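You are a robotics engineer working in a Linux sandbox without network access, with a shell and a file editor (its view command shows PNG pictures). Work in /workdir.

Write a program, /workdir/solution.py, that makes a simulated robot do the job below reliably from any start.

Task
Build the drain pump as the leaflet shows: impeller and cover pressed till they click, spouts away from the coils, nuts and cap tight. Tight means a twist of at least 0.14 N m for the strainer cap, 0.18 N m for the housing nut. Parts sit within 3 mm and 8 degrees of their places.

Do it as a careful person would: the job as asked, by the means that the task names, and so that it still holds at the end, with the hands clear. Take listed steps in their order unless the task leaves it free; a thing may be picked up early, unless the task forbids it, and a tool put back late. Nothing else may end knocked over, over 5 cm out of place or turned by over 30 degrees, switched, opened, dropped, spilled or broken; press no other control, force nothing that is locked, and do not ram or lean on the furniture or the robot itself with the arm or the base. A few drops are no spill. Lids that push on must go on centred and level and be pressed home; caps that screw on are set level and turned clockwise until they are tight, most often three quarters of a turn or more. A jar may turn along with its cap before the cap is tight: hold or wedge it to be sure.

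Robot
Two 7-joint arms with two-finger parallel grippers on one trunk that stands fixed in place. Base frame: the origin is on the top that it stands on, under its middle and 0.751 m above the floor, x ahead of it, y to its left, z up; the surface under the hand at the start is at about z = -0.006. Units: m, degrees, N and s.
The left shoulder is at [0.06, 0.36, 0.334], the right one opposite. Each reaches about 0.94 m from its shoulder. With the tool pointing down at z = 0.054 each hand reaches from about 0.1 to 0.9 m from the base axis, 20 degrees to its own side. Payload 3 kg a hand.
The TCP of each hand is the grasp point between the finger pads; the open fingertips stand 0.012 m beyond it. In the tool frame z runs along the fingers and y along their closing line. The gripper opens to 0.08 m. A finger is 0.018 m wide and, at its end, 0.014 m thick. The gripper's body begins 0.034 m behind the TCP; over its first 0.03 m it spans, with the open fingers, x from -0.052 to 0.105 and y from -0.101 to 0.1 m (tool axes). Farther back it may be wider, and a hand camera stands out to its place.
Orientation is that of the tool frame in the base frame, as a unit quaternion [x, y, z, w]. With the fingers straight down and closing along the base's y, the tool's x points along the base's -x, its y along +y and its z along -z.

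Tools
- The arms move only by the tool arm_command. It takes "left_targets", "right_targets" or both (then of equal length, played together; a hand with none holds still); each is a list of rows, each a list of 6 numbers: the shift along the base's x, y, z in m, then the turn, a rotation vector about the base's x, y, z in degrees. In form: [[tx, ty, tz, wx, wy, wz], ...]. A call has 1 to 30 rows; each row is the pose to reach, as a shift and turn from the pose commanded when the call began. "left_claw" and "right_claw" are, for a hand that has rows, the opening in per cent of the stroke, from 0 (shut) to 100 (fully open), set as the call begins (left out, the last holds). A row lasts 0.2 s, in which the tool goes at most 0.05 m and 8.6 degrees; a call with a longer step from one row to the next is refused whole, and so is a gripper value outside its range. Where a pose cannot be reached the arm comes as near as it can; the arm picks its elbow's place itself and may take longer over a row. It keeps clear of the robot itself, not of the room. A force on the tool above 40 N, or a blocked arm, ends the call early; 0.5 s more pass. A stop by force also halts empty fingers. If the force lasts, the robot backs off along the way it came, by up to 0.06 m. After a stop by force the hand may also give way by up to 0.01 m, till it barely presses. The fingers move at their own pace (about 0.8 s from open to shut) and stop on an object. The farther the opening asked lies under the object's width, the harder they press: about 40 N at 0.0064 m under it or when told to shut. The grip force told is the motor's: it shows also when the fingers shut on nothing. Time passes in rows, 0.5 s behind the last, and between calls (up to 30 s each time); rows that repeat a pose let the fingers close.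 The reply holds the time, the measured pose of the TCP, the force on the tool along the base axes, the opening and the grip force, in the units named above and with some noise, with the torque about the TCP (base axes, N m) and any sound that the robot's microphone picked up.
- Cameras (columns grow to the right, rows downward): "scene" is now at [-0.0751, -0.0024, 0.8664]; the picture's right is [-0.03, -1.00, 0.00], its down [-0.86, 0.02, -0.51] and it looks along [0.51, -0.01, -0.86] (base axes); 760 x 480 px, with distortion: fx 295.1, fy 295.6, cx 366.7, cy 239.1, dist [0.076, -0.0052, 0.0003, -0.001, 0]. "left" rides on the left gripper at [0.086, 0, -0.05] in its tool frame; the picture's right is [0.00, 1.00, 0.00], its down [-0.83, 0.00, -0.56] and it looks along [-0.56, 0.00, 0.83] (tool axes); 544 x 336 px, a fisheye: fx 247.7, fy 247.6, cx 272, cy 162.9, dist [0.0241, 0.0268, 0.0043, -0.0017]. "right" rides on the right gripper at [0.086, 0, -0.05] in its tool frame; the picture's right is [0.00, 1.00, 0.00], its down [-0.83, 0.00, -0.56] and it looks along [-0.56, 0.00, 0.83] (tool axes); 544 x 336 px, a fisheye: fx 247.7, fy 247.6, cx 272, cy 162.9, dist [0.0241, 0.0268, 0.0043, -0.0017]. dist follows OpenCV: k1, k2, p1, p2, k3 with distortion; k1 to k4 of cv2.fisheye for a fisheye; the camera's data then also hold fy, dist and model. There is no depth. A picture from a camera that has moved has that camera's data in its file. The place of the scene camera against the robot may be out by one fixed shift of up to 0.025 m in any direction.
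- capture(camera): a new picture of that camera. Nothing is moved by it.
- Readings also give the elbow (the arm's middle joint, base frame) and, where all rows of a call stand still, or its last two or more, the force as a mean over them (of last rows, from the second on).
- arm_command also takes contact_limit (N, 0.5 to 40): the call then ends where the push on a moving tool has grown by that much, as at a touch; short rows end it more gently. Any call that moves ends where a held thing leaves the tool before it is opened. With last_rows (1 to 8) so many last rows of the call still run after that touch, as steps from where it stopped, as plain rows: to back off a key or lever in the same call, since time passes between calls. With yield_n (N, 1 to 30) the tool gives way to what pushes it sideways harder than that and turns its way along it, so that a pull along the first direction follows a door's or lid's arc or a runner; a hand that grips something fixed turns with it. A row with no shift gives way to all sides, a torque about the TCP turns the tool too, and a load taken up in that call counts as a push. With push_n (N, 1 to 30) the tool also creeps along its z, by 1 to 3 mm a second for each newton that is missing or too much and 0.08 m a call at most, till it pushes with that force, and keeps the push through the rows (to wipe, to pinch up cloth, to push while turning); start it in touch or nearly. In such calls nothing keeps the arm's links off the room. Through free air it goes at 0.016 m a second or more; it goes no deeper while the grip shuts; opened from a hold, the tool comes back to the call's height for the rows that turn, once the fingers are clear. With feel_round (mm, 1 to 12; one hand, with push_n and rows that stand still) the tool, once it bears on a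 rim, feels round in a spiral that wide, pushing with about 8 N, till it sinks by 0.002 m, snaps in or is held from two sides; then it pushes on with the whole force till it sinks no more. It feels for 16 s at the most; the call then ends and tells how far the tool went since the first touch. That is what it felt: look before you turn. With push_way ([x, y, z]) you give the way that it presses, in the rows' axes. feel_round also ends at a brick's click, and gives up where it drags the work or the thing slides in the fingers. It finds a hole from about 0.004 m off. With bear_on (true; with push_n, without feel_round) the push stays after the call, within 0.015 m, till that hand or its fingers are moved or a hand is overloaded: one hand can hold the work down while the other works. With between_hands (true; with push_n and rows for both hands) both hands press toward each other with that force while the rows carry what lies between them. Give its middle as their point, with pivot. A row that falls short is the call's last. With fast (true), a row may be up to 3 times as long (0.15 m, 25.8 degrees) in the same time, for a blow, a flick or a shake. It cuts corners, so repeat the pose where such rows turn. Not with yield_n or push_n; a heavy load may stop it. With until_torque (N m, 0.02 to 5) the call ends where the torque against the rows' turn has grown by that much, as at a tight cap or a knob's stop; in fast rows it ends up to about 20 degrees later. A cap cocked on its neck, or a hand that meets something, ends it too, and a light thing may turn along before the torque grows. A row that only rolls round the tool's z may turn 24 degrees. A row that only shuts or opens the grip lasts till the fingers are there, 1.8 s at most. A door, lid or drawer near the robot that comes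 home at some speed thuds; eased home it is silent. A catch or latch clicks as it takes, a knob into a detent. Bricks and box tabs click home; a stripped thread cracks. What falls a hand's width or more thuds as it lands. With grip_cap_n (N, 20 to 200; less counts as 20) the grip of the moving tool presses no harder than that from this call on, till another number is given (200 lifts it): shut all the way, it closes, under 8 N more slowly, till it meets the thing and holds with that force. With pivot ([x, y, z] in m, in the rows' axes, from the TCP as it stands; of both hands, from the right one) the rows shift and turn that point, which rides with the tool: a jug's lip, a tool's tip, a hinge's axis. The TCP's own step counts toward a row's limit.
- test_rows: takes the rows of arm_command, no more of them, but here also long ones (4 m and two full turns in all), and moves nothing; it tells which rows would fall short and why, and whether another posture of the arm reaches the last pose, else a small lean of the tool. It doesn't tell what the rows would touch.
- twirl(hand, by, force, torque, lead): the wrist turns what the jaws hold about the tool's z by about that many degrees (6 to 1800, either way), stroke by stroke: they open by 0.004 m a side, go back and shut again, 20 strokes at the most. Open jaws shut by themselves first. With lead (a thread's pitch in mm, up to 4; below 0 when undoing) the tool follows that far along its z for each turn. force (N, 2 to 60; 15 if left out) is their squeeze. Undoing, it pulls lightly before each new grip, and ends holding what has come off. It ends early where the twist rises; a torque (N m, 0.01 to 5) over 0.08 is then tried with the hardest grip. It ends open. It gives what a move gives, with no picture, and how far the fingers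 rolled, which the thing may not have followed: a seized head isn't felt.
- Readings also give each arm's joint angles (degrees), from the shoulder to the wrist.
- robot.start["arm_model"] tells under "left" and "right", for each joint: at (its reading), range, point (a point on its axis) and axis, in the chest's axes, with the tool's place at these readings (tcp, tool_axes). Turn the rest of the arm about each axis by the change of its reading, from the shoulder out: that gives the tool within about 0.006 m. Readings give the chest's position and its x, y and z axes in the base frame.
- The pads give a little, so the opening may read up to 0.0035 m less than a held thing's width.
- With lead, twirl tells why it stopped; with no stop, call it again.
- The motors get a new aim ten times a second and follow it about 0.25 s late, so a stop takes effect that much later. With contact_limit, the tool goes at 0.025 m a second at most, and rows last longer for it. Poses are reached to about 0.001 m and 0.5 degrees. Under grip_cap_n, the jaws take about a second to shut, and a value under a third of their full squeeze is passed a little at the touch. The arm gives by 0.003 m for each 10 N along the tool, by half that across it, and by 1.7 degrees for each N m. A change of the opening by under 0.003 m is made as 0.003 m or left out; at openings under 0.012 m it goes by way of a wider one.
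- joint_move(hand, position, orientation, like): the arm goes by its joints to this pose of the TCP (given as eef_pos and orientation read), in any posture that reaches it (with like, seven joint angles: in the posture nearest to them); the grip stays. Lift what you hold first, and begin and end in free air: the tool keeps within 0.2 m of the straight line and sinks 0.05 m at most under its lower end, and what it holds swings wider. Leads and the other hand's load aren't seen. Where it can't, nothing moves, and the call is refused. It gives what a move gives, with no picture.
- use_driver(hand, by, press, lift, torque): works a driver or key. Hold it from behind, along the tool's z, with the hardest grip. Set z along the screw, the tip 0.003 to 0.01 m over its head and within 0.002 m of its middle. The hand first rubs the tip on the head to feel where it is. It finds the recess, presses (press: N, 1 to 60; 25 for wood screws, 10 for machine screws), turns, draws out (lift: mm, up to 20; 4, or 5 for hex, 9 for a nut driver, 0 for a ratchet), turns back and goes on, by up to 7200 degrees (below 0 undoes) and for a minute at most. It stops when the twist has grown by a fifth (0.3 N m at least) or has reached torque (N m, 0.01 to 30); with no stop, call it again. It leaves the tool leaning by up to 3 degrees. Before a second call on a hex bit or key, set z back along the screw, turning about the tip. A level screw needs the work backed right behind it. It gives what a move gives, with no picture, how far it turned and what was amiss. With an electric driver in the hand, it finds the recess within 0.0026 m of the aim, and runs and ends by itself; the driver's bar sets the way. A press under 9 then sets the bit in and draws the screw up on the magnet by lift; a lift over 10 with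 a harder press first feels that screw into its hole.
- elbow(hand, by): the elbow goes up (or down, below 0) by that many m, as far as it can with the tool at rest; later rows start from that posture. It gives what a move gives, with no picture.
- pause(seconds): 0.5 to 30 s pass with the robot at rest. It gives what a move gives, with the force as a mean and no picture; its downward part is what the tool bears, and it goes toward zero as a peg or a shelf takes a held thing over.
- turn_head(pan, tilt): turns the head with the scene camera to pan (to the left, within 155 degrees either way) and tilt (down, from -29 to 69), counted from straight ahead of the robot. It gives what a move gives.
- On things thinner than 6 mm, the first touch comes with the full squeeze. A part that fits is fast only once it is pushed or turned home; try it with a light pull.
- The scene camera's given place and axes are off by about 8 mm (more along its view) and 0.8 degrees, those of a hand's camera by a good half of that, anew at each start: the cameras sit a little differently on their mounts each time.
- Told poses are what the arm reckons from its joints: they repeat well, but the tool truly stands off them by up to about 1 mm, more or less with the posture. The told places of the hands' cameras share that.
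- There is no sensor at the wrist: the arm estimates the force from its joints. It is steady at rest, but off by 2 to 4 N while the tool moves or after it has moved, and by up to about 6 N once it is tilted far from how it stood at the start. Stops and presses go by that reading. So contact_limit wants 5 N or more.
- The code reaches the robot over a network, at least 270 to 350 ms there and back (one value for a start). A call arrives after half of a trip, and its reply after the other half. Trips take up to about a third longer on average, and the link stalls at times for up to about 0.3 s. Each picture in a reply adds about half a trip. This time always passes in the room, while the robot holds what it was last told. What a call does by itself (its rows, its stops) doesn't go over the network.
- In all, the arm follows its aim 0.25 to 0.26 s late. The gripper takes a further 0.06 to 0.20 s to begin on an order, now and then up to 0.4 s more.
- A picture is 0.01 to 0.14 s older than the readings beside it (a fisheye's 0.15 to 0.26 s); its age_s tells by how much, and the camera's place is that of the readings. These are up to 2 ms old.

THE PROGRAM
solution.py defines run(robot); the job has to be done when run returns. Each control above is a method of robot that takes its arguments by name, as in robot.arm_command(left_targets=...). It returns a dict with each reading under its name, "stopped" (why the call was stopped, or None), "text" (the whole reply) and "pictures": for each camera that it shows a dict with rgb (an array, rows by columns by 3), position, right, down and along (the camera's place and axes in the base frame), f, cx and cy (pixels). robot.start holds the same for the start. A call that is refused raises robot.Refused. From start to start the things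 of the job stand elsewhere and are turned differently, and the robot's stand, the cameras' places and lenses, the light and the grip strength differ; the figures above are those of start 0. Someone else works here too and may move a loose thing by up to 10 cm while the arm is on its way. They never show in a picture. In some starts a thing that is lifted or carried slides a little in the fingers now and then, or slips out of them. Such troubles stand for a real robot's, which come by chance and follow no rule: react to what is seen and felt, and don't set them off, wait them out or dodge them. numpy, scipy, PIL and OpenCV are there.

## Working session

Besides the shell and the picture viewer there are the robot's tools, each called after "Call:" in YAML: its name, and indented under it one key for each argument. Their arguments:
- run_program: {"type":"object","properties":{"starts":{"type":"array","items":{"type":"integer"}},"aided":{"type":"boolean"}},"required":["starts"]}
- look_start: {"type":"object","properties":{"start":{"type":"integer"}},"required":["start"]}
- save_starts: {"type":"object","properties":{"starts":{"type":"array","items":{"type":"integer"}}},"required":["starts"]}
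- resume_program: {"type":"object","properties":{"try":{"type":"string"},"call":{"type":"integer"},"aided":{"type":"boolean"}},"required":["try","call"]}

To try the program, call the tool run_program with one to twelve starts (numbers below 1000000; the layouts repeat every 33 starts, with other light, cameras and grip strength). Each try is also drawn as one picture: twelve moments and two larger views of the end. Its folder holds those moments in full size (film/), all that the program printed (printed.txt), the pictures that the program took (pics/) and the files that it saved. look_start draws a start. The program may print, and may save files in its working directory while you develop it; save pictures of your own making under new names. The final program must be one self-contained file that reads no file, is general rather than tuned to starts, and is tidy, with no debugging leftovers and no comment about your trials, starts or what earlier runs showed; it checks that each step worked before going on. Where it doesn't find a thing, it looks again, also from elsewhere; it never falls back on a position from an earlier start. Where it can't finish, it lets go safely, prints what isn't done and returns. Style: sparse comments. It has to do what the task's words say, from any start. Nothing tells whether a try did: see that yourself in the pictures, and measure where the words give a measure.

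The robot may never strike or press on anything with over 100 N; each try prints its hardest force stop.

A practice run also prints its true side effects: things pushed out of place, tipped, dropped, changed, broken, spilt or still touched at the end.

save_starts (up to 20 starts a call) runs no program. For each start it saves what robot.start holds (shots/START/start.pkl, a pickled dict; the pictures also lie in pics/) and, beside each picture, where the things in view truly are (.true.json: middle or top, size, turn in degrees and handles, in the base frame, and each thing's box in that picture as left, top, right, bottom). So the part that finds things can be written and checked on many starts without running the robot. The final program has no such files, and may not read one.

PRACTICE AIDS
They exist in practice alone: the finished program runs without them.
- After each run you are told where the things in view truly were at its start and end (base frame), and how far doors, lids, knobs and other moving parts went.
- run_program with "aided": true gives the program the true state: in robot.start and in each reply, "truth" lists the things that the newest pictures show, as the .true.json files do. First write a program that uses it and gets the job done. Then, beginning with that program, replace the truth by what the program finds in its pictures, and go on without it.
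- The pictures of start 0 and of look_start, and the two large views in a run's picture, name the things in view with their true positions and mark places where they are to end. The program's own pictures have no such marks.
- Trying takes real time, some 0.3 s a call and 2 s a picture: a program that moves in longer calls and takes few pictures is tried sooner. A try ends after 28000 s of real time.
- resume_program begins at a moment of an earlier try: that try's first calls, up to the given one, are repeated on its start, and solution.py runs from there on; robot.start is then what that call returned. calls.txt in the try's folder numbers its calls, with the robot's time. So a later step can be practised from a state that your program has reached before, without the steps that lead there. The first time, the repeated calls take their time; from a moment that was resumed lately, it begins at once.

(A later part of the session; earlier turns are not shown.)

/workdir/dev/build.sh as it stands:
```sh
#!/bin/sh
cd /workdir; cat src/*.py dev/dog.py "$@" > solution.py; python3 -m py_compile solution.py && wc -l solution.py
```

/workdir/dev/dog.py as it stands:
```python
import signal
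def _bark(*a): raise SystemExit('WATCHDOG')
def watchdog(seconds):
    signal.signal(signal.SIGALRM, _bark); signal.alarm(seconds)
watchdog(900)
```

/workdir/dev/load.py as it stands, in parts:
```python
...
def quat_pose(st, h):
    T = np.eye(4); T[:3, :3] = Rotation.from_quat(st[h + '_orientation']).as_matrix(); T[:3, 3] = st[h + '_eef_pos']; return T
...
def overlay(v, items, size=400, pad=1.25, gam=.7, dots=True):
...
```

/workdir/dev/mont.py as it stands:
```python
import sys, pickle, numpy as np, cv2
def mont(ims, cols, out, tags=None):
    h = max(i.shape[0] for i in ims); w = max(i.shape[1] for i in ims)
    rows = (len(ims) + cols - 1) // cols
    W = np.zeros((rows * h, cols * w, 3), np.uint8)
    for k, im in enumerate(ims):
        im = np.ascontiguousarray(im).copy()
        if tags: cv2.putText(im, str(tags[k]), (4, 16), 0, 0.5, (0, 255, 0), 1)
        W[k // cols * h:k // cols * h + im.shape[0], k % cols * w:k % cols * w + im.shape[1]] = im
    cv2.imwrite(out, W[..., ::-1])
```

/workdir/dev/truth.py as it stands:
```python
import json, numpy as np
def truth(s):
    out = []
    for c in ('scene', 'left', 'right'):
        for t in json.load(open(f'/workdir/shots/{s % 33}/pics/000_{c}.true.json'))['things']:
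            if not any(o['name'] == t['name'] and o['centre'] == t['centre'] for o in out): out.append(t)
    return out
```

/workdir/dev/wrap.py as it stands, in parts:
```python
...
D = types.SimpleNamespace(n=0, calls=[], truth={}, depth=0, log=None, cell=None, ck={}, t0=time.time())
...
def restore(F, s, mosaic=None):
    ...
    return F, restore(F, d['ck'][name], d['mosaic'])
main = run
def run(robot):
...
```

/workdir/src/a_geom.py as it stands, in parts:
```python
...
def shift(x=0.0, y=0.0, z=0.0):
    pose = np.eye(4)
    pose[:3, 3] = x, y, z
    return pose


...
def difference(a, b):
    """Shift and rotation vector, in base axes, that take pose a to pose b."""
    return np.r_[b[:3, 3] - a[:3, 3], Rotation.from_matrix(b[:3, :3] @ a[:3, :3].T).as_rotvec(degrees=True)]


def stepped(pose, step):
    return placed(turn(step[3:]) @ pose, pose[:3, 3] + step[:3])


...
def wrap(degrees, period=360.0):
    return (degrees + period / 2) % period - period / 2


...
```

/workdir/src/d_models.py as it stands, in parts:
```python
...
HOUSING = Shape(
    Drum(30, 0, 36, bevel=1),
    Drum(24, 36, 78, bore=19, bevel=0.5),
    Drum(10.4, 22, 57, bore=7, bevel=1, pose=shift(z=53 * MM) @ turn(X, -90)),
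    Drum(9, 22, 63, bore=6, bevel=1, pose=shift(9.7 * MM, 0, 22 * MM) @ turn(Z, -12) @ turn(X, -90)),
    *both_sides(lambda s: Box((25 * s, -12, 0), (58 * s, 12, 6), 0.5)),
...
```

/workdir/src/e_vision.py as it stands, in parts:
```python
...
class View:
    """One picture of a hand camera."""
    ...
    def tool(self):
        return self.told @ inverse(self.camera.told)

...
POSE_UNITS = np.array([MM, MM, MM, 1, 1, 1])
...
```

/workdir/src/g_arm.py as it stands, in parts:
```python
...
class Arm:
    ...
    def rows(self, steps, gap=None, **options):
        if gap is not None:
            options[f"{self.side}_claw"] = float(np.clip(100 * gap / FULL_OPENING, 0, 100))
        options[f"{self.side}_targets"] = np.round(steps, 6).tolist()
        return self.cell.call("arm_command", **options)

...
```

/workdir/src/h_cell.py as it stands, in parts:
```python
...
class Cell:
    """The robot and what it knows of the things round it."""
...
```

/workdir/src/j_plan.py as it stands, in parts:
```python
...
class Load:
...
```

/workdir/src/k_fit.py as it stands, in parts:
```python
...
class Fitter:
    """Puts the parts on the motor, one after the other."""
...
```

```bash
cd /workdir && python3 dev/lg.py 027_63 396 412 v | cut -c1-190; echo; python3 dev/lg.py 027_63 578 591 v | cut -c1-190; echo;  python3 dev/lg.py 027_63 603 618 v | cut -c1-190; echo; python3 dev/lg.py 027_33 247 262 v | cut -c1-170
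```

```text
396  r 7 [0 0 -0.19 0 0 -70.] {until_torque: 0.5 claw: 0.0} at [61.9 0.6 93.] F [-3.8 2.8 -0.1] Tz 0.13 gap 0.0249 36.6
397  r 1 [0 0 0 0 0 0.] {claw: 42.5} at [61.9 0.6 92.9] F [-2.1 -2.3 -0.1] Tz 0.1 gap 0.0339 0.0
398  r 4 [0.4 -0.3 0.1 -0.0 0.2 69.8] {} at [61.7 -0.9 92.8] F [-1.6 -1.2 0.7] Tz 0.1 gap 0.0339 0.1
399  r 7 [0 0 -0.19 0 0 -70.] {until_torque: 0.5 claw: 0.0} at [61.79 0.03 92.5] F [-3.1 4.1 1.6] Tz 0.09 gap 0.0244 36.5
400  r 1 [0 0 0 0 0 0.] {claw: 42.5} at [61.7 0.0 92.5] F [-0.6 -0.6 1.6] Tz 0.0 gap 0.0345 0.0
401  r 4 [0.2 0.1 0.5 0.1 -0.2 69.8] {} at [61.6 -1.1 93.3] F [-0.7 -2.6 1.4] Tz 0.1 gap 0.0345 0.0
402  r 7 [0 0 -0.19 0 0 -70.] {until_torque: 0.5 claw: 0.0} at [62.39 -0.5 93.3] F [-3.2 4.4 1.8] Tz -0.07 gap 0.0249 37.4
403  r 1 [0 0 0 0 0 0.] {claw: 42.5} at [62.3 -0.5 93.3] F [-1.1 -1.7 1.5] Tz -0.1 gap 0.0339 0.1
404  r 4 [-0.6 0.1 -0.3 -0.1 0.0 70.1] {} at [62.0 -1.3 92.8] F [-3.0 -2.5 0.7] Tz 0.1 gap 0.0339 0.3
405  r 7 [0 0 -0.19 0 0 -70.] {until_torque: 0.5 claw: 0.0} at [61.55 0.51 92.7] F [-3.8 -0.3 2.2] Tz 0.43 gap 0.0249 37.1
406  r 1 [0 0 0 0 0 0.] {claw: 42.5} at [62.3 -1.3 92.4] F [-1.5 -0.3 0.9] Tz 0.0 gap 0.0339 0.1
407  r 4 [-1.1 0.8 0.6 -0.0 0.1 69.5] {} at [61.9 0.0 92.9] F [-2.1 -2.4 0.3] Tz 0.1 gap 0.0339 0.1
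408  r 4 [0 0 -0.06 0 0 -20.] {until_torque: 0.5 claw: 0.0} at [62.06 -0.88 93.4] F [0.4 -1.3 1.4] Tz 0.27 gap 0.0249 37.2
409  r 1 [0 0 0 0 0 0.] {claw: 42.5} at [61.5 0.1 93.1] F [-2.3 0.4 0.6] Tz 0.0 gap 0.0339 0.1
410  r 4 [1 -0.2 30.2 0 0 0.] {} at [62.2 -0.5 123.1] F [-2.4 -3.1 -0.4] Tz -0.0 gap 0.0339 0.0

578  r 1 [0 0 0 0 0 0.] {claw: 42.5} at [-62.1 -1.6 93.8] F [-2.2 -0.8 1.1] Tz 0.2 gap 0.0345 0.0
579  r 4 [-1.0 1.3 -0.8 0.0 0.0 70.4] {} at [-61.6 1.6 92.3] F [-2.9 -3.9 0.5] Tz 0.0 gap 0.0345 0.0
580  r 7 [0 0 -0.19 0 0 -70.] {until_torque: 0.5 claw: 0.0} at [-61.17 -1.96 92.45] F [1.8 -5.5 1.6] Tz 0.13 gap 0.0249 36.4
581  r 1 [0 0 0 0 0 0.] {claw: 42.5} at [-61.1 -2.0 92.4] F [-2.5 -0.6 1.1] Tz 0.1 gap 0.0339 0.1
582  r 4 [-2.0 0.9 0.5 -0.1 0.1 69.5] {} at [-62.1 3.8 92.8] F [-3.2 -1.0 0.1] Tz 0.1 gap 0.0339 0.1
583  r 7 [0 0 -0.19 0 0 -70.] {until_torque: 0.5 claw: 0.0} at [-61.35 -0.34 92.76] F [4.1 -5.2 1.7] Tz 0.16 gap 0.0249 36.6
584  r 1 [0 0 0 0 0 0.] {claw: 42.5} at [-61.3 -0.2 92.7] F [-2.5 -1.4 1.2] Tz 0.1 gap 0.0339 0.1
585  r 4 [-0.6 -0.2 0.2 0.0 -0.3 70.2] {} at [-62.8 3.3 92.2] F [-1.8 -2.0 2.3] Tz 0.1 gap 0.0339 0.1
586  r 7 [0 0 -0.19 0 0 -70.] {until_torque: 0.5 claw: 0.0} at [-62.7 1.91 92.36] F [-0.1 0.3 1.6] Tz 0.13 gap 0.0244 37.0 TORQ7 
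587  r 1 [0 0 0 0 0 0.] {claw: 42.5} at [-62.6 1.8 92.2] F [-0.8 -1.9 2.1] Tz 0.1 gap 0.0345 0.1
588  r 3 [1.6 -0.9 0.7 0.1 0.0 64.6] {} at [-61.8 0.2 93.3] F [-1.9 -2.3 1.2] Tz 0.1 gap 0.0345 0.0
589  r 7 [0 0 -0.19 0 0 -70.] {until_torque: 0.5 claw: 0.0} at [-64.43 2.36 92.86] F [-2.4 -1.0 1.4] Tz 0.2 gap 0.0246 36.7 TORQ4 
590  r 1 [0 0 0 0 0 0.] {claw: 42.5} at [-64.4 2.3 92.7] F [-2.0 -1.5 1.3] Tz 0.1 gap 0.0345 0.1
591 REFUSED arm_command was refused: row 1 steps farther than a row can; nothing moved
591 screw TROUBLE arm_command was refused: row 1 steps farther than a row can; nothing moved
591 recover

603  r 1 [0 0 0 0 0 0.] {claw: 42.5} at [-61.5 1.0 93.3] F [-2.0 -1.7 2.7] Tz 0.2 gap 0.0345 0.1
604  r 1 [0.3 -1.1 -0.3 0.1 0.0 14.2] {} at [-62.4 -0.1 93.3] F [-1.1 -0.5 2.3] Tz 0.1 gap 0.0345 0.1
605  r 7 [0 0 -0.19 0 0 -70.] {until_torque: 0.5 claw: 0.0} at [-62.55 0.85 93.36] F [-2.2 0.5 2.3] Tz 0.28 gap 0.0246 37.3 TORQ4 
606  r 1 [0 0 0 0 0 0.] {claw: 42.5} at [-63.3 0.7 93.1] F [-1.2 -0.5 1.2] Tz 0.2 gap 0.0345 0.0
607  r 1 [1.4 0.3 -0.1 0.0 -0.0 14.0] {} at [-61.4 0.0 93.0] F [-1.9 -1.2 2.8] Tz 0.1 gap 0.0345 0.1
608  r 7 [0 0 -0.19 0 0 -70.] {until_torque: 0.5 claw: 0.0} at [-61.13 0.83 92.96] F [-2.0 1.1 2.7] Tz 0.02 gap 0.0246 37.0 TORQ4 
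609  r 1 [0 0 0 0 0 0.] {claw: 42.5} at [-61.2 0.8 92.7] F [-1.5 -0.2 2.3] Tz 0.1 gap 0.0345 0.0
610  r 1 [-0.0 -1.1 0.2 0.0 -0.0 16.8] {} at [-61.9 -0.0 92.9] F [-3.4 -3.0 1.3] Tz 0.1 gap 0.0345 0.1
611  r 7 [0 0 -0.19 0 0 -70.] {until_torque: 0.5 claw: 0.0} at [-62.1 0.61 92.86] F [-2.2 1.4 1.3] Tz 0.01 gap 0.0246 37.1 TORQ4 
612  r 1 [0 0 0 0 0 0.] {claw: 42.5} at [-62.8 0.5 92.4] F [-1.5 0.5 2.6] Tz 0.0 gap 0.0345 0.0
613  r 1 [0.9 0.1 0.5 0.1 0.0 15.9] {} at [-61.8 -0.2 93.1] F [-3.0 0.4 1.9] Tz 0.0 gap 0.0345 0.1
614  r 7 [0 0 -0.19 0 0 -70.] {until_torque: 0.5 claw: 0.0} at [-61.63 0.86 93.26] F [-3.1 1.1 1.0] Tz 0.11 gap 0.0246 37.0 TORQ4 
615  r 1 [0 0 0 0 0 0.] {claw: 42.5} at [-61.7 0.8 93.1] F [-2.9 -1.0 0.9] Tz 0.2 gap 0.0345 0.0
616  r 1 [0.3 -0.8 -0.1 0.1 0.0 15.3] {} at [-62.3 -0.3 93.4] F [-0.9 -0.2 1.4] Tz 0.1 gap 0.0345 0.0
617  r 7 [0 0 -0.19 0 0 -70.] {until_torque: 0.5 claw: 0.0} at [-62.74 0.62 93.16] F [-4.2 0.7 1.4] Tz 0.0 gap 0.0246 37.1 TORQ3 
618  r 1 [0 0 0 0 0 0.] {claw: 42.5} at [-62.6 0.5 93.1] F [-2.5 -0.7 0.8] Tz 0.1 gap 0.0345 0.0

247  r 1 [0 0 0 0 0 0.] {grip_cap_n: 200 claw: 77.5} at [507.2 -351.8 177.7] F [-0.5 0.9 0.2] Tz 0.0 gap 0.0621 0.0
249 refine take 0.38
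250  r 9 [0.9 -0.5 -44.9 -0.1 -0.1 -0.1] {cl: 8} at [485.1 -341 77.1] F [0.4 0.2 1.1] Tz 0.2 gap 0.0621 0.0
251  r 1 [0 0 0 0 0 0.] {claw: 0.0} at [485.2 -341.1 77.3] F [0.3 0.0 1.2] Tz 0.1 gap 0.0478 31.1
252 refine take 0.35
252 take TROUBLE the fingers did not close on it properly
252 recover
253  r 1 [0 0 0 0 0 0.] {claw: 71.0} at [485.2 -341.1 77.3] F [0.4 0.3 1.2] Tz 0.1 gap 0.0568 0.2
254  r 3 [0 0 15 0 0 0.] {cl: 10} at [485.5 -341.1 91.8] F [-0.1 0.0 0.3] Tz 0.0 gap 0.0568 0.0
255  r 3 [0 0 15 0 0 0.] {cl: 10} at [485.2 -341.2 107.] F [0.3 -0.7 0.5] Tz 0.0 gap 0.0568 0.0
256  r 3 [0 0 15 0 0 0.] {cl: 10} at [485 -341.1 122.3] F [-0.1 -0.1 0.8] Tz -0.0 gap 0.0568 0.1
262 recognise -> housing 3 0.35 err [2.73 0.36 1.31] tilt 0.5/6 yaw 171.4/177.0
262 inspect -> False
```

```bash
cd /workdir && cat >> dev/load.py <<'E'
def rec(name):
    return pickle.load(open(sorted(glob.glob(f'/workdir/runs/*{name.replace("_", "_start")}/rec.pkl'))[-1], 'rb'))
E
cat > /tmp/p2.py <<'E'
exec(open('/workdir/dev/load.py').read())
d=rec('027_36')
for n in (174,234,273,275,277): print(n, d['calls'][n-1][2]['stopped'], '|', [l for l in d['calls'][n-1][2]['text'].splitlines() if not l.startswith(('left_','right_','chest','head','time'))])
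print(d['calls'][272][2].keys())
for nm in ('027_36','027_63'):
  d=rec(nm); cmd={}; k=0
  for i,(c,a,r,_) in enumerate(d['calls'][:300]):
    if isinstance(r,str): continue
    if c=='joint_move':
        h=a['hand']; T=shift(*a['position']); T[:3,:3]=Rotation.from_quat(a['orientation']).as_matrix(); cmd[h]=T; last=difference(T,quat_pose(r,h))/POSE_UNITS
    elif c=='arm_command':
        h='left' if 'left_targets' in a else 'right'
        if h not in cmd: continue
        st=np.array(a[h+'_targets'][-1]); cmd[h]=stepped(cmd[h],st); e=difference(cmd[h],quat_pose(r,h))/POSE_UNITS
        if r['stopped'] or 'push_n' in a: del cmd[h]; continue
        if a.get('contact_limit')==6 and k<22: k+=1; print(i+1,'prev',last.round(1),'step',(st/POSE_UNITS).round(1),'err',e.round(1))
        last=e
E
python3 /tmp/p2.py | cut -c1-420; grep -c crack runs/027*/log.txt; python3 dev/lg.py 027_63 255 263 m | cut -c1-150;  python3 dev/lg.py 027_33 356 368 m | cut -c1-150
```

```text
174 stopped in row 2 (right hand): it sank and bears again, or is held from two sides; the commanded pose is now the measured one | ["right joints allow a turn about the tool's z of: [120.0, -200.0]", 'the right tool went since the first touch: [-0.0005, -0.0019, 0.0001]', 'stopped in row 2 (right hand): it sank and bears again, or is held from two sides; the commanded pose is now the measured one']
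234 stopped in row 3 (right hand): the force on the tool passed its limit at 43 N (the readings are from after the stop); the commanded pose is now the measured one | ["right joints allow a turn about the tool's z of: [120.0, -210.0]", 'stops so far: 1, the hardest at 43 N', 'stopped in row 3 (right hand): the force on the tool passed its limit at 43 N (the readings are from after the stop); the commanded pose is now
273 None | ["right joints allow a turn about the tool's z of: [240.0, -150.0]", 'the right tool went since the first touch: [-0.0024, 0.0019, -0.0013]', 'stops so far: 1, the hardest at 43 N']
275 None | ["right joints allow a turn about the tool's z of: [240.0, -150.0]", 'the right tool went since the first touch: [0.0001, -0.0094, -0.0041]', 'stops so far: 1, the hardest at 43 N']
277 None | ["right joints allow a turn about the tool's z of: [240.0, -150.0]", 'the right tool went since the first touch: [0.0009, -0.002, 0.0001]', 'stops so far: 1, the hardest at 43 N']
dict_keys(['stopped', 'text', 'time', 'left_eef_pos', 'left_orientation', 'left_wrist_force', 'left_mean force', 'left_ft_torque', 'left_finger_gap', 'left_gripper_force', 'left_joint angles', 'left_elbow', 'right_eef_pos', 'right_orientation', 'right_wrist_force', 'right_mean force', 'right_ft_torque', 'right_finger_gap', 'right_gripper_force', 'right_joint angles', 'right_elbow', "right joints allow a turn about th
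106 prev [ 0.6  0.2 -0.   0.2 -0.  -0.2] step [ -0.3  -0.3 -16.   -0.2   0.    0.1] err [-0.4 -0.2 -0.3  0.3 -0.  -0.3]
107 prev [-0.4 -0.2 -0.3  0.3 -0.  -0.3] step [ 1.   0.3 -7.7 -0.2  0.   0.1] err [ 0.2 -0.5 -0.6  0.   0.3  0.1]
108 prev [ 0.2 -0.5 -0.6  0.   0.3  0.1] step [ -0.5   0.3 -41.7   0.3  -0.3  -0.4] err [ 0.5 -0.6 -0.1  0.1 -0.1  0.1]
134 prev [ 0.1  0.1  0.2 -0.2 -0.  -0.1] step [  0.5   0.3 -16.2   0.2   0.    0.3] err [-0.6 -0.3  0.1  0.1 -0.1 -0.3]
135 prev [-0.6 -0.3  0.1  0.1 -0.1 -0.3] step [ 0.7  0.3 -8.  -0.2  0.1  0.2] err [ 0.  -0.   0.4 -0.1 -0.1  0.1]
145 prev [-0.3  0.1 -0.1  0.   0.   0. ] step [  0.3  -0.1 -32.9  -0.   -0.   -0. ] err [-0.4 -0.   0.4  0.1  0.   0.2]
171 prev [ 0.2  0.   0.5 -0.1  0.  -0.3] step [ -0.2  -0.2 -16.5   0.1  -0.    0.3] err [ 0.3  0.4 -0.5  0.1  0.1  0. ]
172 prev [ 0.3  0.4 -0.5  0.1  0.1  0. ] step [-0.1 -0.3 -7.1 -0.2 -0.1 -0.3] err [-0.3 -0.4  0.2  0.3  0.2  0.3]
189 prev [-0.2  0.3 -0.1  0.2  0.   0. ] step [  0.2  -0.3 -32.9  -0.2  -0.   -0. ] err [ 0.5  0.7 -0.1  0.3 -0.   0.2]
221 prev [ 0.4  0.1 -0.5  0.3  0.  -0.3] step [ -0.8   0.1 -15.5  -0.3  -0.    0.3] err [ 0.3  0.4 -0.2  0.1  0.1 -0.1]
222 prev [ 0.3  0.4 -0.2  0.1  0.1 -0.1] step [ 0.2 -0.3 -8.3  0.2 -0.1 -0.2] err [ 0.2  0.2 -0.1 -0.1  0.3  0. ]
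223 prev [ 0.2  0.2 -0.1 -0.1  0.3  0. ] step [ 0.1  0.2 -7.   0.2 -0.1 -0.2] err [ 0.1 -0.1 -0.2  0.  -0.3  0.2]
232 prev [ 0.4  0.2 -0.2  0.  -0.1 -0.1] step [ -0.4  -0.2 -32.8  -0.    0.1   0.1] err [-0.1  0.1  0.5  0.1 -0.2 -0.3]
243 prev [-0.5  0.7 -0.  -0.1  0.1  0.3] step [  0.5  -0.7 -33.    0.1  -0.1  -0.3] err [ 0.1  0.4 -0.2 -0.2  0.1 -0. ]
244 prev [ 0.1  0.4 -0.2 -0.2  0.1 -0. ] step [ -0.6   0.3 -13.8   0.1  -0.1   0.3] err [-0.3  0.   0.6 -0.1  0.1 -0. ]
270 prev [-0.1  0.5  0.1  0.1  0.2  0. ] step [  0.1  -0.5 -16.1  -0.1  -0.2   0.1] err [-0.6  0.4 -0.3 -0.1 -0.1 -0.2]
271 prev [-0.6  0.4 -0.3 -0.1 -0.1 -0.2] step [ 0.5  0.1 -7.6  0.2  0.3  0.2] err [-0.5 -0.1 -0.1 -0.1  0.2  0.1]
96 prev [-0.2 -0.3  0.5 -0.1 -0.1  0.1] step [  0.6  -0.  -16.5   0.1   0.1  -0.3] err [-0.4  0.2  0.2 -0.1 -0.3 -0.1]
97 prev [-0.4  0.2  0.2 -0.1 -0.3 -0.1] step [ 0.2 -0.5 -7.6 -0.   0.1  0.2] err [-0.  -0.3  0.4 -0.   0.  -0.1]
98 prev [-0.  -0.3  0.4 -0.   0.  -0.1] step [ -0.4   0.6 -42.2  -0.1  -0.3   0.1] err [ 0.1 -0.4  0.5  0.1  0.3 -0.2]
120 prev [-0.1 -0.2  0.3 -0.4 -0.1  0.1] step [  0.   -0.4 -16.3   0.4   0.1  -0.5] err [ 0.2  0.3 -0.  -0.3  0.   0.2]
121 prev [ 0.2  0.3 -0.  -0.3  0.   0.2] step [-0.3 -0.6 -7.7 -0.1 -0.1 -0.1] err [ 0.5  0.  -0.5 -0.2  0.1  0.3]
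144 prev [ 0.  -0.3  0.3 -0.  -0.  -0. ] step [  0.9  -0.  -16.3   0.    0.    0.2] err [ 0.2  0.1  0.1 -0.2 -0.1 -0.1]
145 prev [ 0.2  0.1  0.1 -0.2 -0.1 -0.1] step [-0.2 -0.4 -7.7  0.2  0.1  0. ] err [ 0.4  0.3  0.  -0.3 -0.3 -0.1]
146 prev [ 0.4  0.3  0.  -0.3 -0.3 -0.1] step [ -0.1  -0.1 -13.4   0.2   0.1   0. ] err [ 0.3  0.4 -0.2  0.1 -0.2 -0.3]
155 prev [ 0.1  0.1  0.1  0.3 -0.1 -0.2] step [ -0.1  -0.1 -33.1  -0.3   0.1   0.2] err [-0.2  0.  -0.1  0.2 -0.3  0.1]
181 prev [0.2 0.2 0.3 0.  0.  0.2] step [  0.   -0.3 -16.3  -0.   -0.   -0.4] err [-0.1  0.5 -0.2  0.   0.   0. ]
182 prev [-0.1  0.5 -0.2  0.   0.   0. ] step [ 0.3 -0.3 -7.5  0.   0.   0.2] err [-0.4  0.2 -0.1  0.  -0.  -0.1]
183 prev [-0.4  0.2 -0.1  0.  -0.  -0.1] step [ 0.3  0.3 -7.2  0.   0.   0.2] err [ 0.1  0.  -0.5  0.  -0.1 -0.3]
196 prev [-0.2  0.4  0.  -0.1 -0.1  0.2] step [  0.2  -0.4 -33.    0.1   0.1  -0.2] err [ 0.5 -0.2 -0.  -0.3 -0.   0.3]
202 prev [ 0.6 -0.3  0.1 -0.1 -0.1  0. ] step [ -0.6   0.3 -33.1   0.1   0.1  -0. ] err [ 0.8 -0.3 -0.3 -0.1 -0.2 -0.1]
224 prev [ 1.  -0.7  0.5 -0.1 -0.1 -0. ] step [ -1.    0.7 -33.5   0.1   0.1   0. ] err [ 0.5 -0.1  0.3 -0.2 -0.1 -0.1]
230 prev [-0.1  0.1  0.3 -0.2 -0.   0.1] step [  0.1  -0.1 -33.3   0.2   0.   -0.1] err [-0.3  0.1 -0.1  0.2  0.  -0. ]
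231 prev [-0.3  0.1 -0.1  0.2  0.  -0. ] step [  0.1  -0.1 -13.5  -0.3  -0.1   0.1] err [-0.3  0.1  1.3  0.1 -0.1 -0.1]
257 prev [-0.4  0.3  0.  -0.2  0.2  0.1] step [  1.   -0.6 -16.    0.2  -0.2  -0.6] err [-0.2 -0.  -0.4 -0.2 -0.   0.1]
258 prev [-0.2 -0.  -0.4 -0.2 -0.   0.1] step [-0.1  0.3 -7.6 -0.   0.2  0. ] err [ 0.3 -0.2  0.1 -0.1 -0.2  0.1]
292 prev [-0.6 -0.2 -0.   0.2  0.   0. ] step [  1.3   0.5 -16.   -0.2  -0.   -0.2] err [ 0.5 -0.1 -0.5 -0.1  0.   0.2]
293 prev [ 0.5 -0.1 -0.5 -0.1  0.   0.2] step [-1.1 -0.1 -7.6  0.3  0.  -0.2] err [ 0.3  0.3  0.1  0.1  0.2 -0.1]
runs/027_start33/log.txt:0
runs/027_start36/log.txt:0
runs/027_start40/log.txt:0
runs/027_start63/log.txt:0
256 check_load -> err [3.13 -1.87 -1.28] tilt 0.1/3 yaw 42.3/42.0
257  l 4 [0.9 -0.5 -16 0.1 -0.2 -0.6] {cl: 6} at [-0.2 0.2 177.7] F [0.4 -0.4 -2.0] Tz 0.0 gap 0.0476 36.8
258  l 2 [-0.1 0.3 -7.6 -0.0 0.2 0.0] {cl: 6} at [0.1 0.0 170.6] F [-2.1 -0.8 -0.4] Tz 0.0 gap 0.0476 36.7
259  l 10 [-0.5 0.2 -37 -0.0 0.2 0.0] {cl: 6} at [-0.3 0.1 141.1] F [0.7 0.0 -0.4] Tz 0.1 gap 0.0473 36.9 TOUCH10 
260  l 2 [0 0 0 0 0 0.] {push_n: 6 feel_round: 3} at [1.2 -0.0 132.5] F [0.7 -0.7 0.7] Tz 0.1 gap 0.0473 37.1 stopped in row 2 (left hand): it sank an
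261  l 1 [0 0 0 0 0 0.] {cl: 6} at [1.2 -0.0 132.5] F [0.8 -0.8 0.3] Tz 0.1 gap 0.0473 36.8
262  l 1 [0 0 0 0 0 0.] {claw: 71.2} at [1.2 -0.0 132.4] F [0.7 -0.5 0.4] Tz 0.1 gap 0.0574 0.1
357 check_load -> err [0.09 -0.32 -0.25] tilt 1.4/3 yaw 138.9/141.0
358  r 4 [-0.3 0.2 -15.8 -0.1 -1.4 -0.4] {cl: 6} at [0.5 0.6 178.8] F [-0.7 -0.7 1.0] Tz 0.0 gap 0.0478 31.1
359  r 2 [0.3 -0.0 -7.9 -0.4 0.2 -0.0] {cl: 6} at [0.2 0.4 170.9] F [-0.8 -1.0 0.7] Tz 0.1 gap 0.0478 31.3
360  r 10 [-0.0 0.0 -36.5 0.3 -0.1 -0.0] {cl: 6} at [0.9 0.0 151.9] F [-1.0 2.6 0.8] Tz -0.0 gap 0.0476 30.1 TOUCH8 
361  r 2 [0 0 0 0 0 0.] {push_n: 6 feel_round: 3} at [9.2 -2.2 143.5] F [-1.0 3.4 1.7] Tz 0.0 gap 0.0476 30.0 stopped in row 2 (right hand): it sank a
362  r 3 [0 0 -9.1 0 0 0.] {cl: 6} at [9.2 -1.9 143.5] F [-0.8 2.9 -0.5] Tz 0.0 gap 0.0476 30.2 TOUCH2 
363  r 2 [0 0 0 0 0 0.] {push_n: 6 feel_round: 3} at [9.2 -1.7 141.2] F [0.3 -1.2 6.7] Tz -0.2 gap 0.0476 30.6
364  r 2 [0 0 -6.8 0 0 0.] {cl: 6} at [9.1 -1.8 141.2] F [0.6 0.3 1.9] Tz -0.1 gap 0.0476 30.3 TOUCH2 
365  r 2 [0 0 0 0 0 0.] {push_n: 6 feel_round: 3} at [2.4 -2.8 135.8] F [-0.3 0.3 1.3] Tz 0.0 gap 0.0476 30.9 stopped in row 2 (right hand): it sank a
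366  r 1 [0 0 -1.4 0 0 0.] {cl: 6} at [2.2 -2.9 135.7] F [-0.7 -0.6 3.9] Tz 0.0 gap 0.0476 30.8
367  r 1 [0 0 0 0 0 0.] {claw: 71.2} at [2.5 -2.8 134.4] F [-1.1 0.2 1.2] Tz 0.0 gap 0.0577 0.0
```

```bash
cd /workdir && cat > /tmp/x1.py <<'E'
def run(robot):
    np.set_printoptions(precision=2, suppress=True, linewidth=200)
    c = Cell(robot); a = c.arms[0]; cmd = a.pose
    def go(step, n=1, **o):
        nonlocal cmd
        step = np.array(step, float) * POSE_UNITS
        r = a.rows([step * (k + 1) / n for k in range(n)], **o); cmd = stepped(cmd, step)
        print((step / POSE_UNITS)[[0, 2, 5]], n, *o, difference(cmd, a.pose) / POSE_UNITS, list(r.get('pictures', [])))
    for s in (10, 0, 0, .3, .3, .3, -.3, -.3, -.3, 1, 1, 1, 2, 2, 4, -4, -2, -2):
        go([0, 0, -s, 0, 0, 0])
    for s in (.3, .3, -.3): go([s, 0, 0, 0, 0, s], contact_limit=6)
    for s in (0.05, .1, 0): go([s, 0, 0, 0, 0, 0], 3)
E
dev/build.sh /tmp/x1.py
```

```text
1808 solution.py
```

Call:
run_program:
  starts: [36]
  aided: true

```text
start 36: the program ran to its end; ended at 28 s after 24 calls; force stops 0; side effects: none; picture: runs/028_start36/film.png
truly, at the start (base frame, m): pump motor middle [0.367, -0.224, 0.033], turned -124.0 degrees; magnet rotor middle [0.156, 0.036, 0.026], turned -68.0 degrees; brass bearing middle [0.4, 0.081, 0.007], turned -15.0 degrees; red pump seal middle [0.281, 0.019, 0.005], turned -93.0 degrees; pump housing middle [0.344, -0.553, 0.04], turned 87.0 degrees; blue strainer middle [0.231, 0.173, 0.018], turned -36.0 degrees; white impeller middle [0.406, -0.068, 0.002], turned -176.0 degrees; strainer cap middle [0.224, -0.378, 0.015], turned 99.0 degrees; housing nut middle [0.165, -0.516, 0.004], turned 121.0 degrees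; housing nut middle [0.185, -0.46, 0.004], turned -9.0 degrees; yellow terminal cover middle [0.227, 0.103, 0.01], turned -163.0 degrees; pump leaflet middle [0.604, -0.144, 0.125], turned -85.0 degrees; rotor board middle [0.294, 0.049, 0.003], turned -86.0 degrees
truly, at the end (base frame, m): pump motor middle [0.367, -0.224, 0.033], turned -124.0 degrees; magnet rotor middle [0.156, 0.036, 0.026], turned -68.0 degrees; brass bearing middle [0.4, 0.081, 0.007], turned -15.0 degrees; red pump seal middle [0.281, 0.019, 0.005], turned -93.0 degrees; pump housing middle [0.344, -0.553, 0.04], turned 87.0 degrees; blue strainer middle [0.231, 0.173, 0.018], turned -36.0 degrees; white impeller middle [0.406, -0.068, 0.002], turned -176.0 degrees; strainer cap middle [0.224, -0.378, 0.015], turned 99.0 degrees; housing nut middle [0.165, -0.516, 0.004], turned 121.0 degrees; housing nut middle [0.185, -0.46, 0.004], turned -9.0 degrees; yellow terminal cover middle [0.227, 0.103, 0.01], turned -163.0 degrees; pump leaflet middle [0.604, -0.144, 0.125], turned -85.0 degrees; rotor board middle [0.294, 0.049, 0.003], turned -86.0 degrees
[  0. -10.   0.] 1 [ 0.2 -0.2  0.6  0.   0.   0. ] []
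[0. 0. 0.] 1 [ 0.1 -0.1  0.5  0.   0.   0. ] []
[0. 0. 0.] 1 [ 0.1 -0.1  0.5  0.   0.   0. ] []
[ 0.  -0.3  0. ] 1 [ 0.    0.   -0.3   0.    0.11  0.  ] []
[ 0.  -0.3  0. ] 1 [0.  0.  0.1 0.  0.  0. ] []
[ 0.  -0.3  0. ] 1 [0.  0.  0.4 0.  0.  0. ] []
[0.  0.3 0. ] 1 [0.  0.  0.1 0.  0.  0. ] []
[0.  0.3 0. ] 1 [ 0.   0.  -0.2  0.   0.   0. ] []
[0.  0.3 0. ] 1 [0.  0.1 0.4 0.  0.  0. ] []
[ 0. -1.  0.] 1 [0.   0.   0.2  0.   0.11 0.  ] []
[ 0. -1.  0.] 1 [-0.1   0.    0.3   0.    0.11  0.  ] []
[ 0. -1.  0.] 1 [-0.1   0.1   0.3   0.    0.11  0.  ] []
[ 0. -2.  0.] 1 [-0.1  -0.1  -0.3   0.    0.11  0.  ] []
[ 0. -2.  0.] 1 [-0.2 -0.2 -0.2  0.   0.   0. ] []
[ 0. -4.  0.] 1 [-0.1   0.   -0.2   0.    0.11  0.  ] []
[0. 4. 0.] 1 [-0.1  0.   0.7  0.   0.   0. ] []
[0. 2. 0.] 1 [-0.3 -0.1  0.4  0.   0.   0. ] []
[0. 2. 0.] 1 [-0.3  0.   0.4  0.   0.   0. ] []
[0.3 0.  0.3] 1 contact_limit [-0.5  0.   0.2  0.   0.  -0.3] []
[0.3 0.  0.3] 1 contact_limit [ 0.2  -0.3   0.3   0.    0.   -0.14] []
[-0.3  0.  -0.3] 1 contact_limit [ 0.5  -0.3   0.3   0.    0.    0.16] []
[0.05 0.   0.  ] 3 [ 0.45 -0.3   0.3   0.    0.    0.16] []
[0.1 0.  0. ] 3 [ 0.35 -0.3   0.3   0.    0.    0.16] []
[0. 0. 0.] 3 [ 0.35 -0.3   0.3   0.    0.    0.16] []
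```

```bash
cd /workdir && cat > dev/replay.py <<'E'
exec(open('/workdir/dev/load.py').read())
_w = open('/workdir/dev/wrap.py').read(); exec(_w[:_w.index('main = run')])
np.set_printoptions(precision=2, suppress=True, linewidth=200)
class Rec:
    def __init__(s, name): s.d = rec(name); s.calls = s.d['calls']; s.n0 = s.d['n0']
    def call(s, n): return s.calls[n - 1 - s.n0]
    def caps(s, a=0, b=9999): return [i + 1 + s.n0 for i, c in enumerate(s.calls) if c[0] == 'capture' and a <= i + 1 + s.n0 <= b]
    def at(s, n):
        s.F = Fitter(types.SimpleNamespace(start=s.d['start'])); s.c = D.cell = s.F.cell
        s.P = {k.split()[-1] + ('2' if 'second' in k else ''): p for k, p in restore(s.F, s.call(n)[3], s.d['mosaic']).items()}
        s.arm = s.c.arms[s.call(n)[1]['camera'] == 'right']
        return s
    def view(s, n):
        _, a, r, st = s.call(n); h = a['camera']; k = int(h == 'right'); p = dict(r['pictures'][h]); p['rgb'] = cv2.imdecode(p['rgb'], 1); l = st['loads'][k]
        return View(s.c.arms[k].camera, p, r[h + '_finger_gap'], l and Load(next(q for q in s.P.values() if q.name == l[0]), *l[1:]))
E
cat > /tmp/p3.py <<'E'
exec(open('/workdir/dev/replay.py').read())
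ims=[];L=[]
for nm,a,b in (('027_36',263,269),('027_63',250,256),('027_33',350,357)):
    R=Rec(nm)
    for n in R.caps(a,b)[-2:]:
        R.at(R.caps(a,b)[-1]); v=R.view(n); l=R.arm.load
        ims.append(overlay(v,[(HOUSING,v.tool@l.seen)],460,1.1)); L.append(f'{nm} {n}')
mont([ims[i] for i in (0,2,4,1,3,5)],3,'/workdir/v/a.png',[L[i] for i in (0,2,4,1,3,5)])
E
python3 /tmp/p3.py; python3 dev/lg.py 027_63 250 256 v | cut -c1-150
```

```text
250 refine take 0.46
251  l 10 [-0.1 0.0 -45.2 -0.1 -0.0 0.1] {cl: 8} at [467.9 -14.1 77.] F [0.9 -0.3 0.2] Tz 0.1 gap 0.0621 0.0
252  l 1 [0 0 0 0 0 0.] {claw: 0.0} at [467.8 -14 77.] F [0.8 -0.4 0.1] Tz 0.1 gap 0.0476 37.1
253 refine take 0.55
253 see_load -> 0.55 err [0.81 -1.38 0.9] tilt 2.2/0 yaw 60.2/60.0
254  l 5 [0.5 -0.5 45.6 0.1 -0.0 -0.1] {} at [467.6 -14.2 122.7] F [0.0 -0.3 -0.6] Tz -0.0 gap 0.0476 36.8
254 take -> err [2.73 -1.23 -0.52] tilt 3.1/0 yaw 60.1/60.0
254 insert
254 hover
256 see_load -> 0.58 err [0.46 -1.1 0.94] tilt 1.9/3 yaw 42.4/42.0
256 see_load -> 0.58 err [0.46 -1.1 0.94] tilt 1.9/3 yaw 42.4/42.0
256 see_load -> 0.48 err [-0.3 -0.42 -1.97] tilt 5.6/3 yaw 42.9/42.0
256 see_load -> 0.40 err [0.48 -0.92 6.78] tilt 2.9/3 yaw 42.0/42.0
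256 check_load -> err [3.13 -1.87 -1.28] tilt 0.1/3 yaw 42.3/42.0
256 refine track_pump 0.63
256 track_pump -> 1 pump err [0.89 -0.26 -0.23 -0.23]Traceback (most recent call last):
  File "/tmp/p3.py", line 6, in <module>
    R.at(R.caps(a,b)[-1]); v=R.view(n); l=R.arm.load
                             ~~~~~~^^^
  File "<string>", line 15, in view
KeyError: 'right_finger_gap'
```

View /workdir/v/a.png

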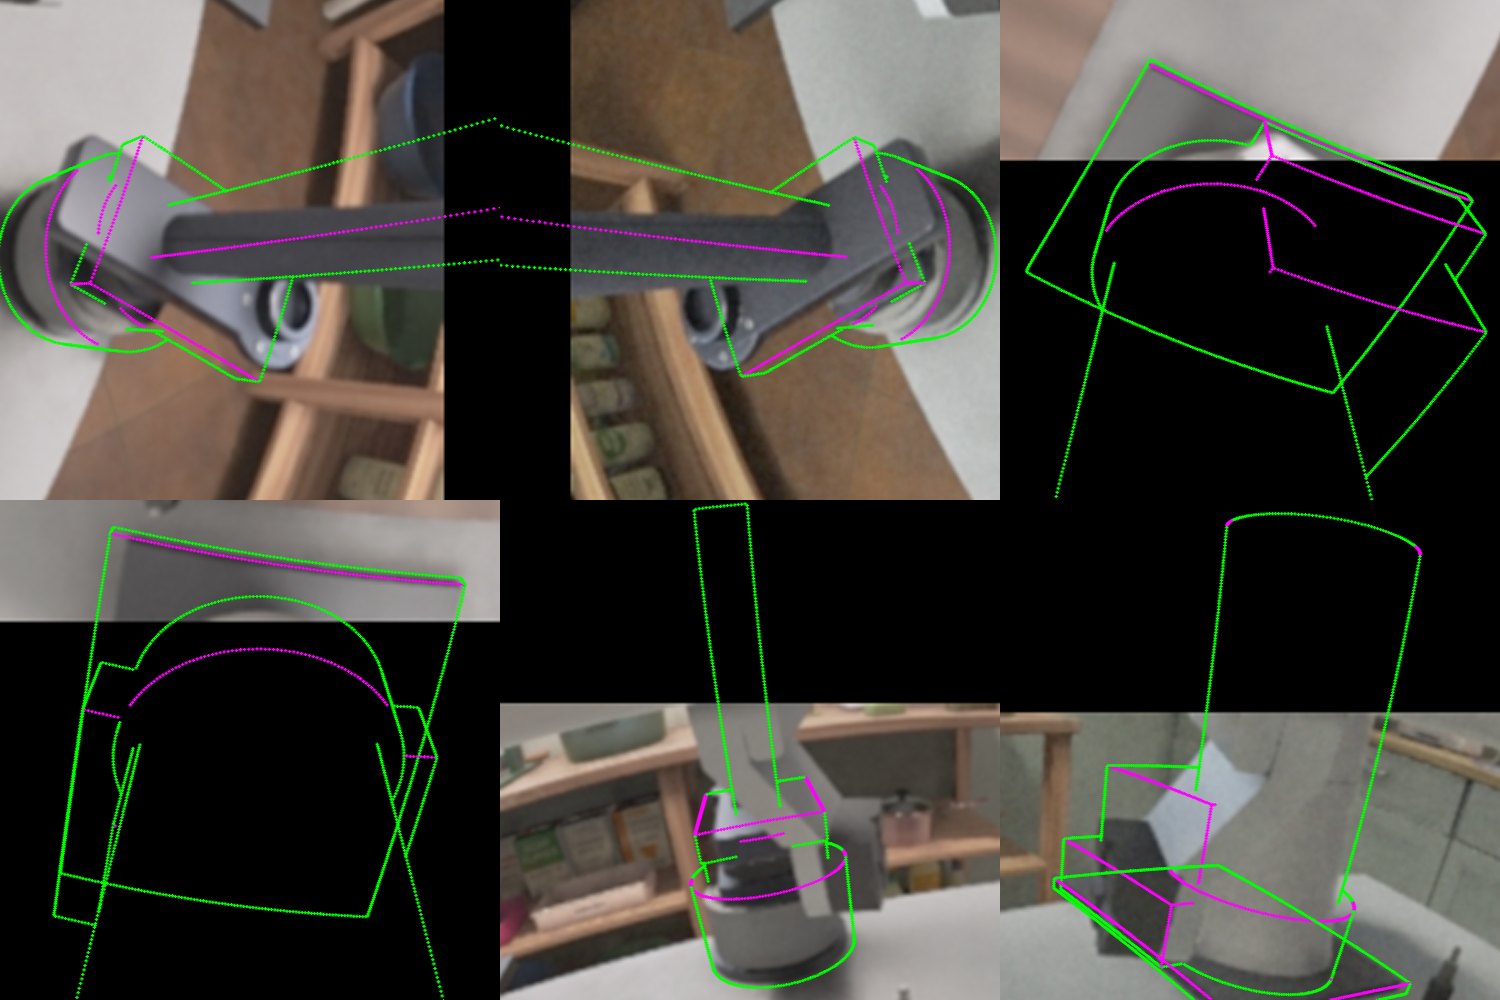

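```bash
cd /workdir && sed -i "s/p, r\[h + '_finger_gap'\], l and/p, st['readings'][h + '_finger_gap'], l and/" dev/replay.py && python3 /tmp/p3.py && echo ok
```

```text
Traceback (most recent call last):
  File "/tmp/p3.py", line 7, in <module>
    ims.append(overlay(v,[(HOUSING,v.tool@l.seen)],460,1.1)); L.append(f'{nm} {n}')
                                          ^^^^^^
AttributeError: 'NoneType' object has no attribute 'seen'
```

View /workdir/v/a.png

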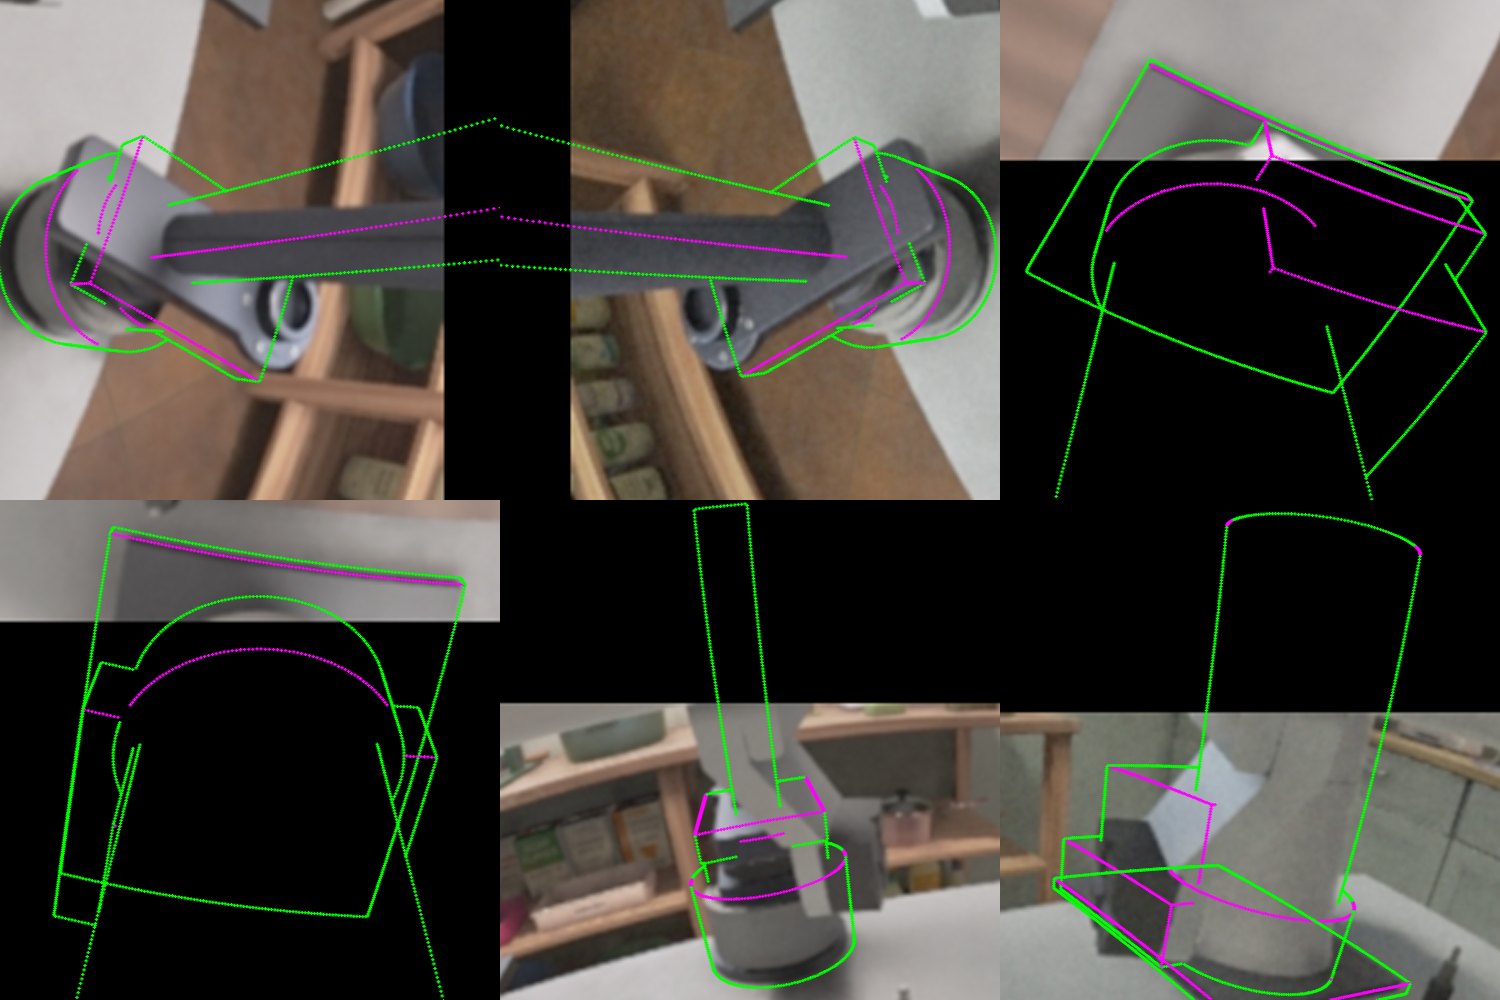

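```bash
cd /workdir && cat > /tmp/p3.py <<'E'
exec(open('/workdir/dev/replay.py').read())
ims=[];L=[]
for nm,a,b in (('027_36',263,269),('027_63',250,256),('027_33',350,357)):
    R=Rec(nm); print(R.n0,R.caps(a,b)); R.n0=0
    for n in R.caps(a,b)[-2:]:
        R.at(R.caps(a,b)[-1]); v=R.view(n); l=R.arm.load
        ims.append(overlay(v,[(HOUSING,v.tool@l.seen)],460,1.1)); L.append(f'{nm} {n}')
mont([ims[i] for i in (0,2,4,1,3,5)],3,'/workdir/v/a.png',[L[i] for i in (0,2,4,1,3,5)])
E
sed -i "s/s.n0 = s.d\['n0'\]/s.n0 = s.d['n0'] * (s.d['n0'] > 1)/" dev/replay.py; python3 /tmp/p3.py && echo ok
```

```text
0 [263, 266, 269]
0 [250, 253, 256]
0 [350, 353, 357]
ok
```

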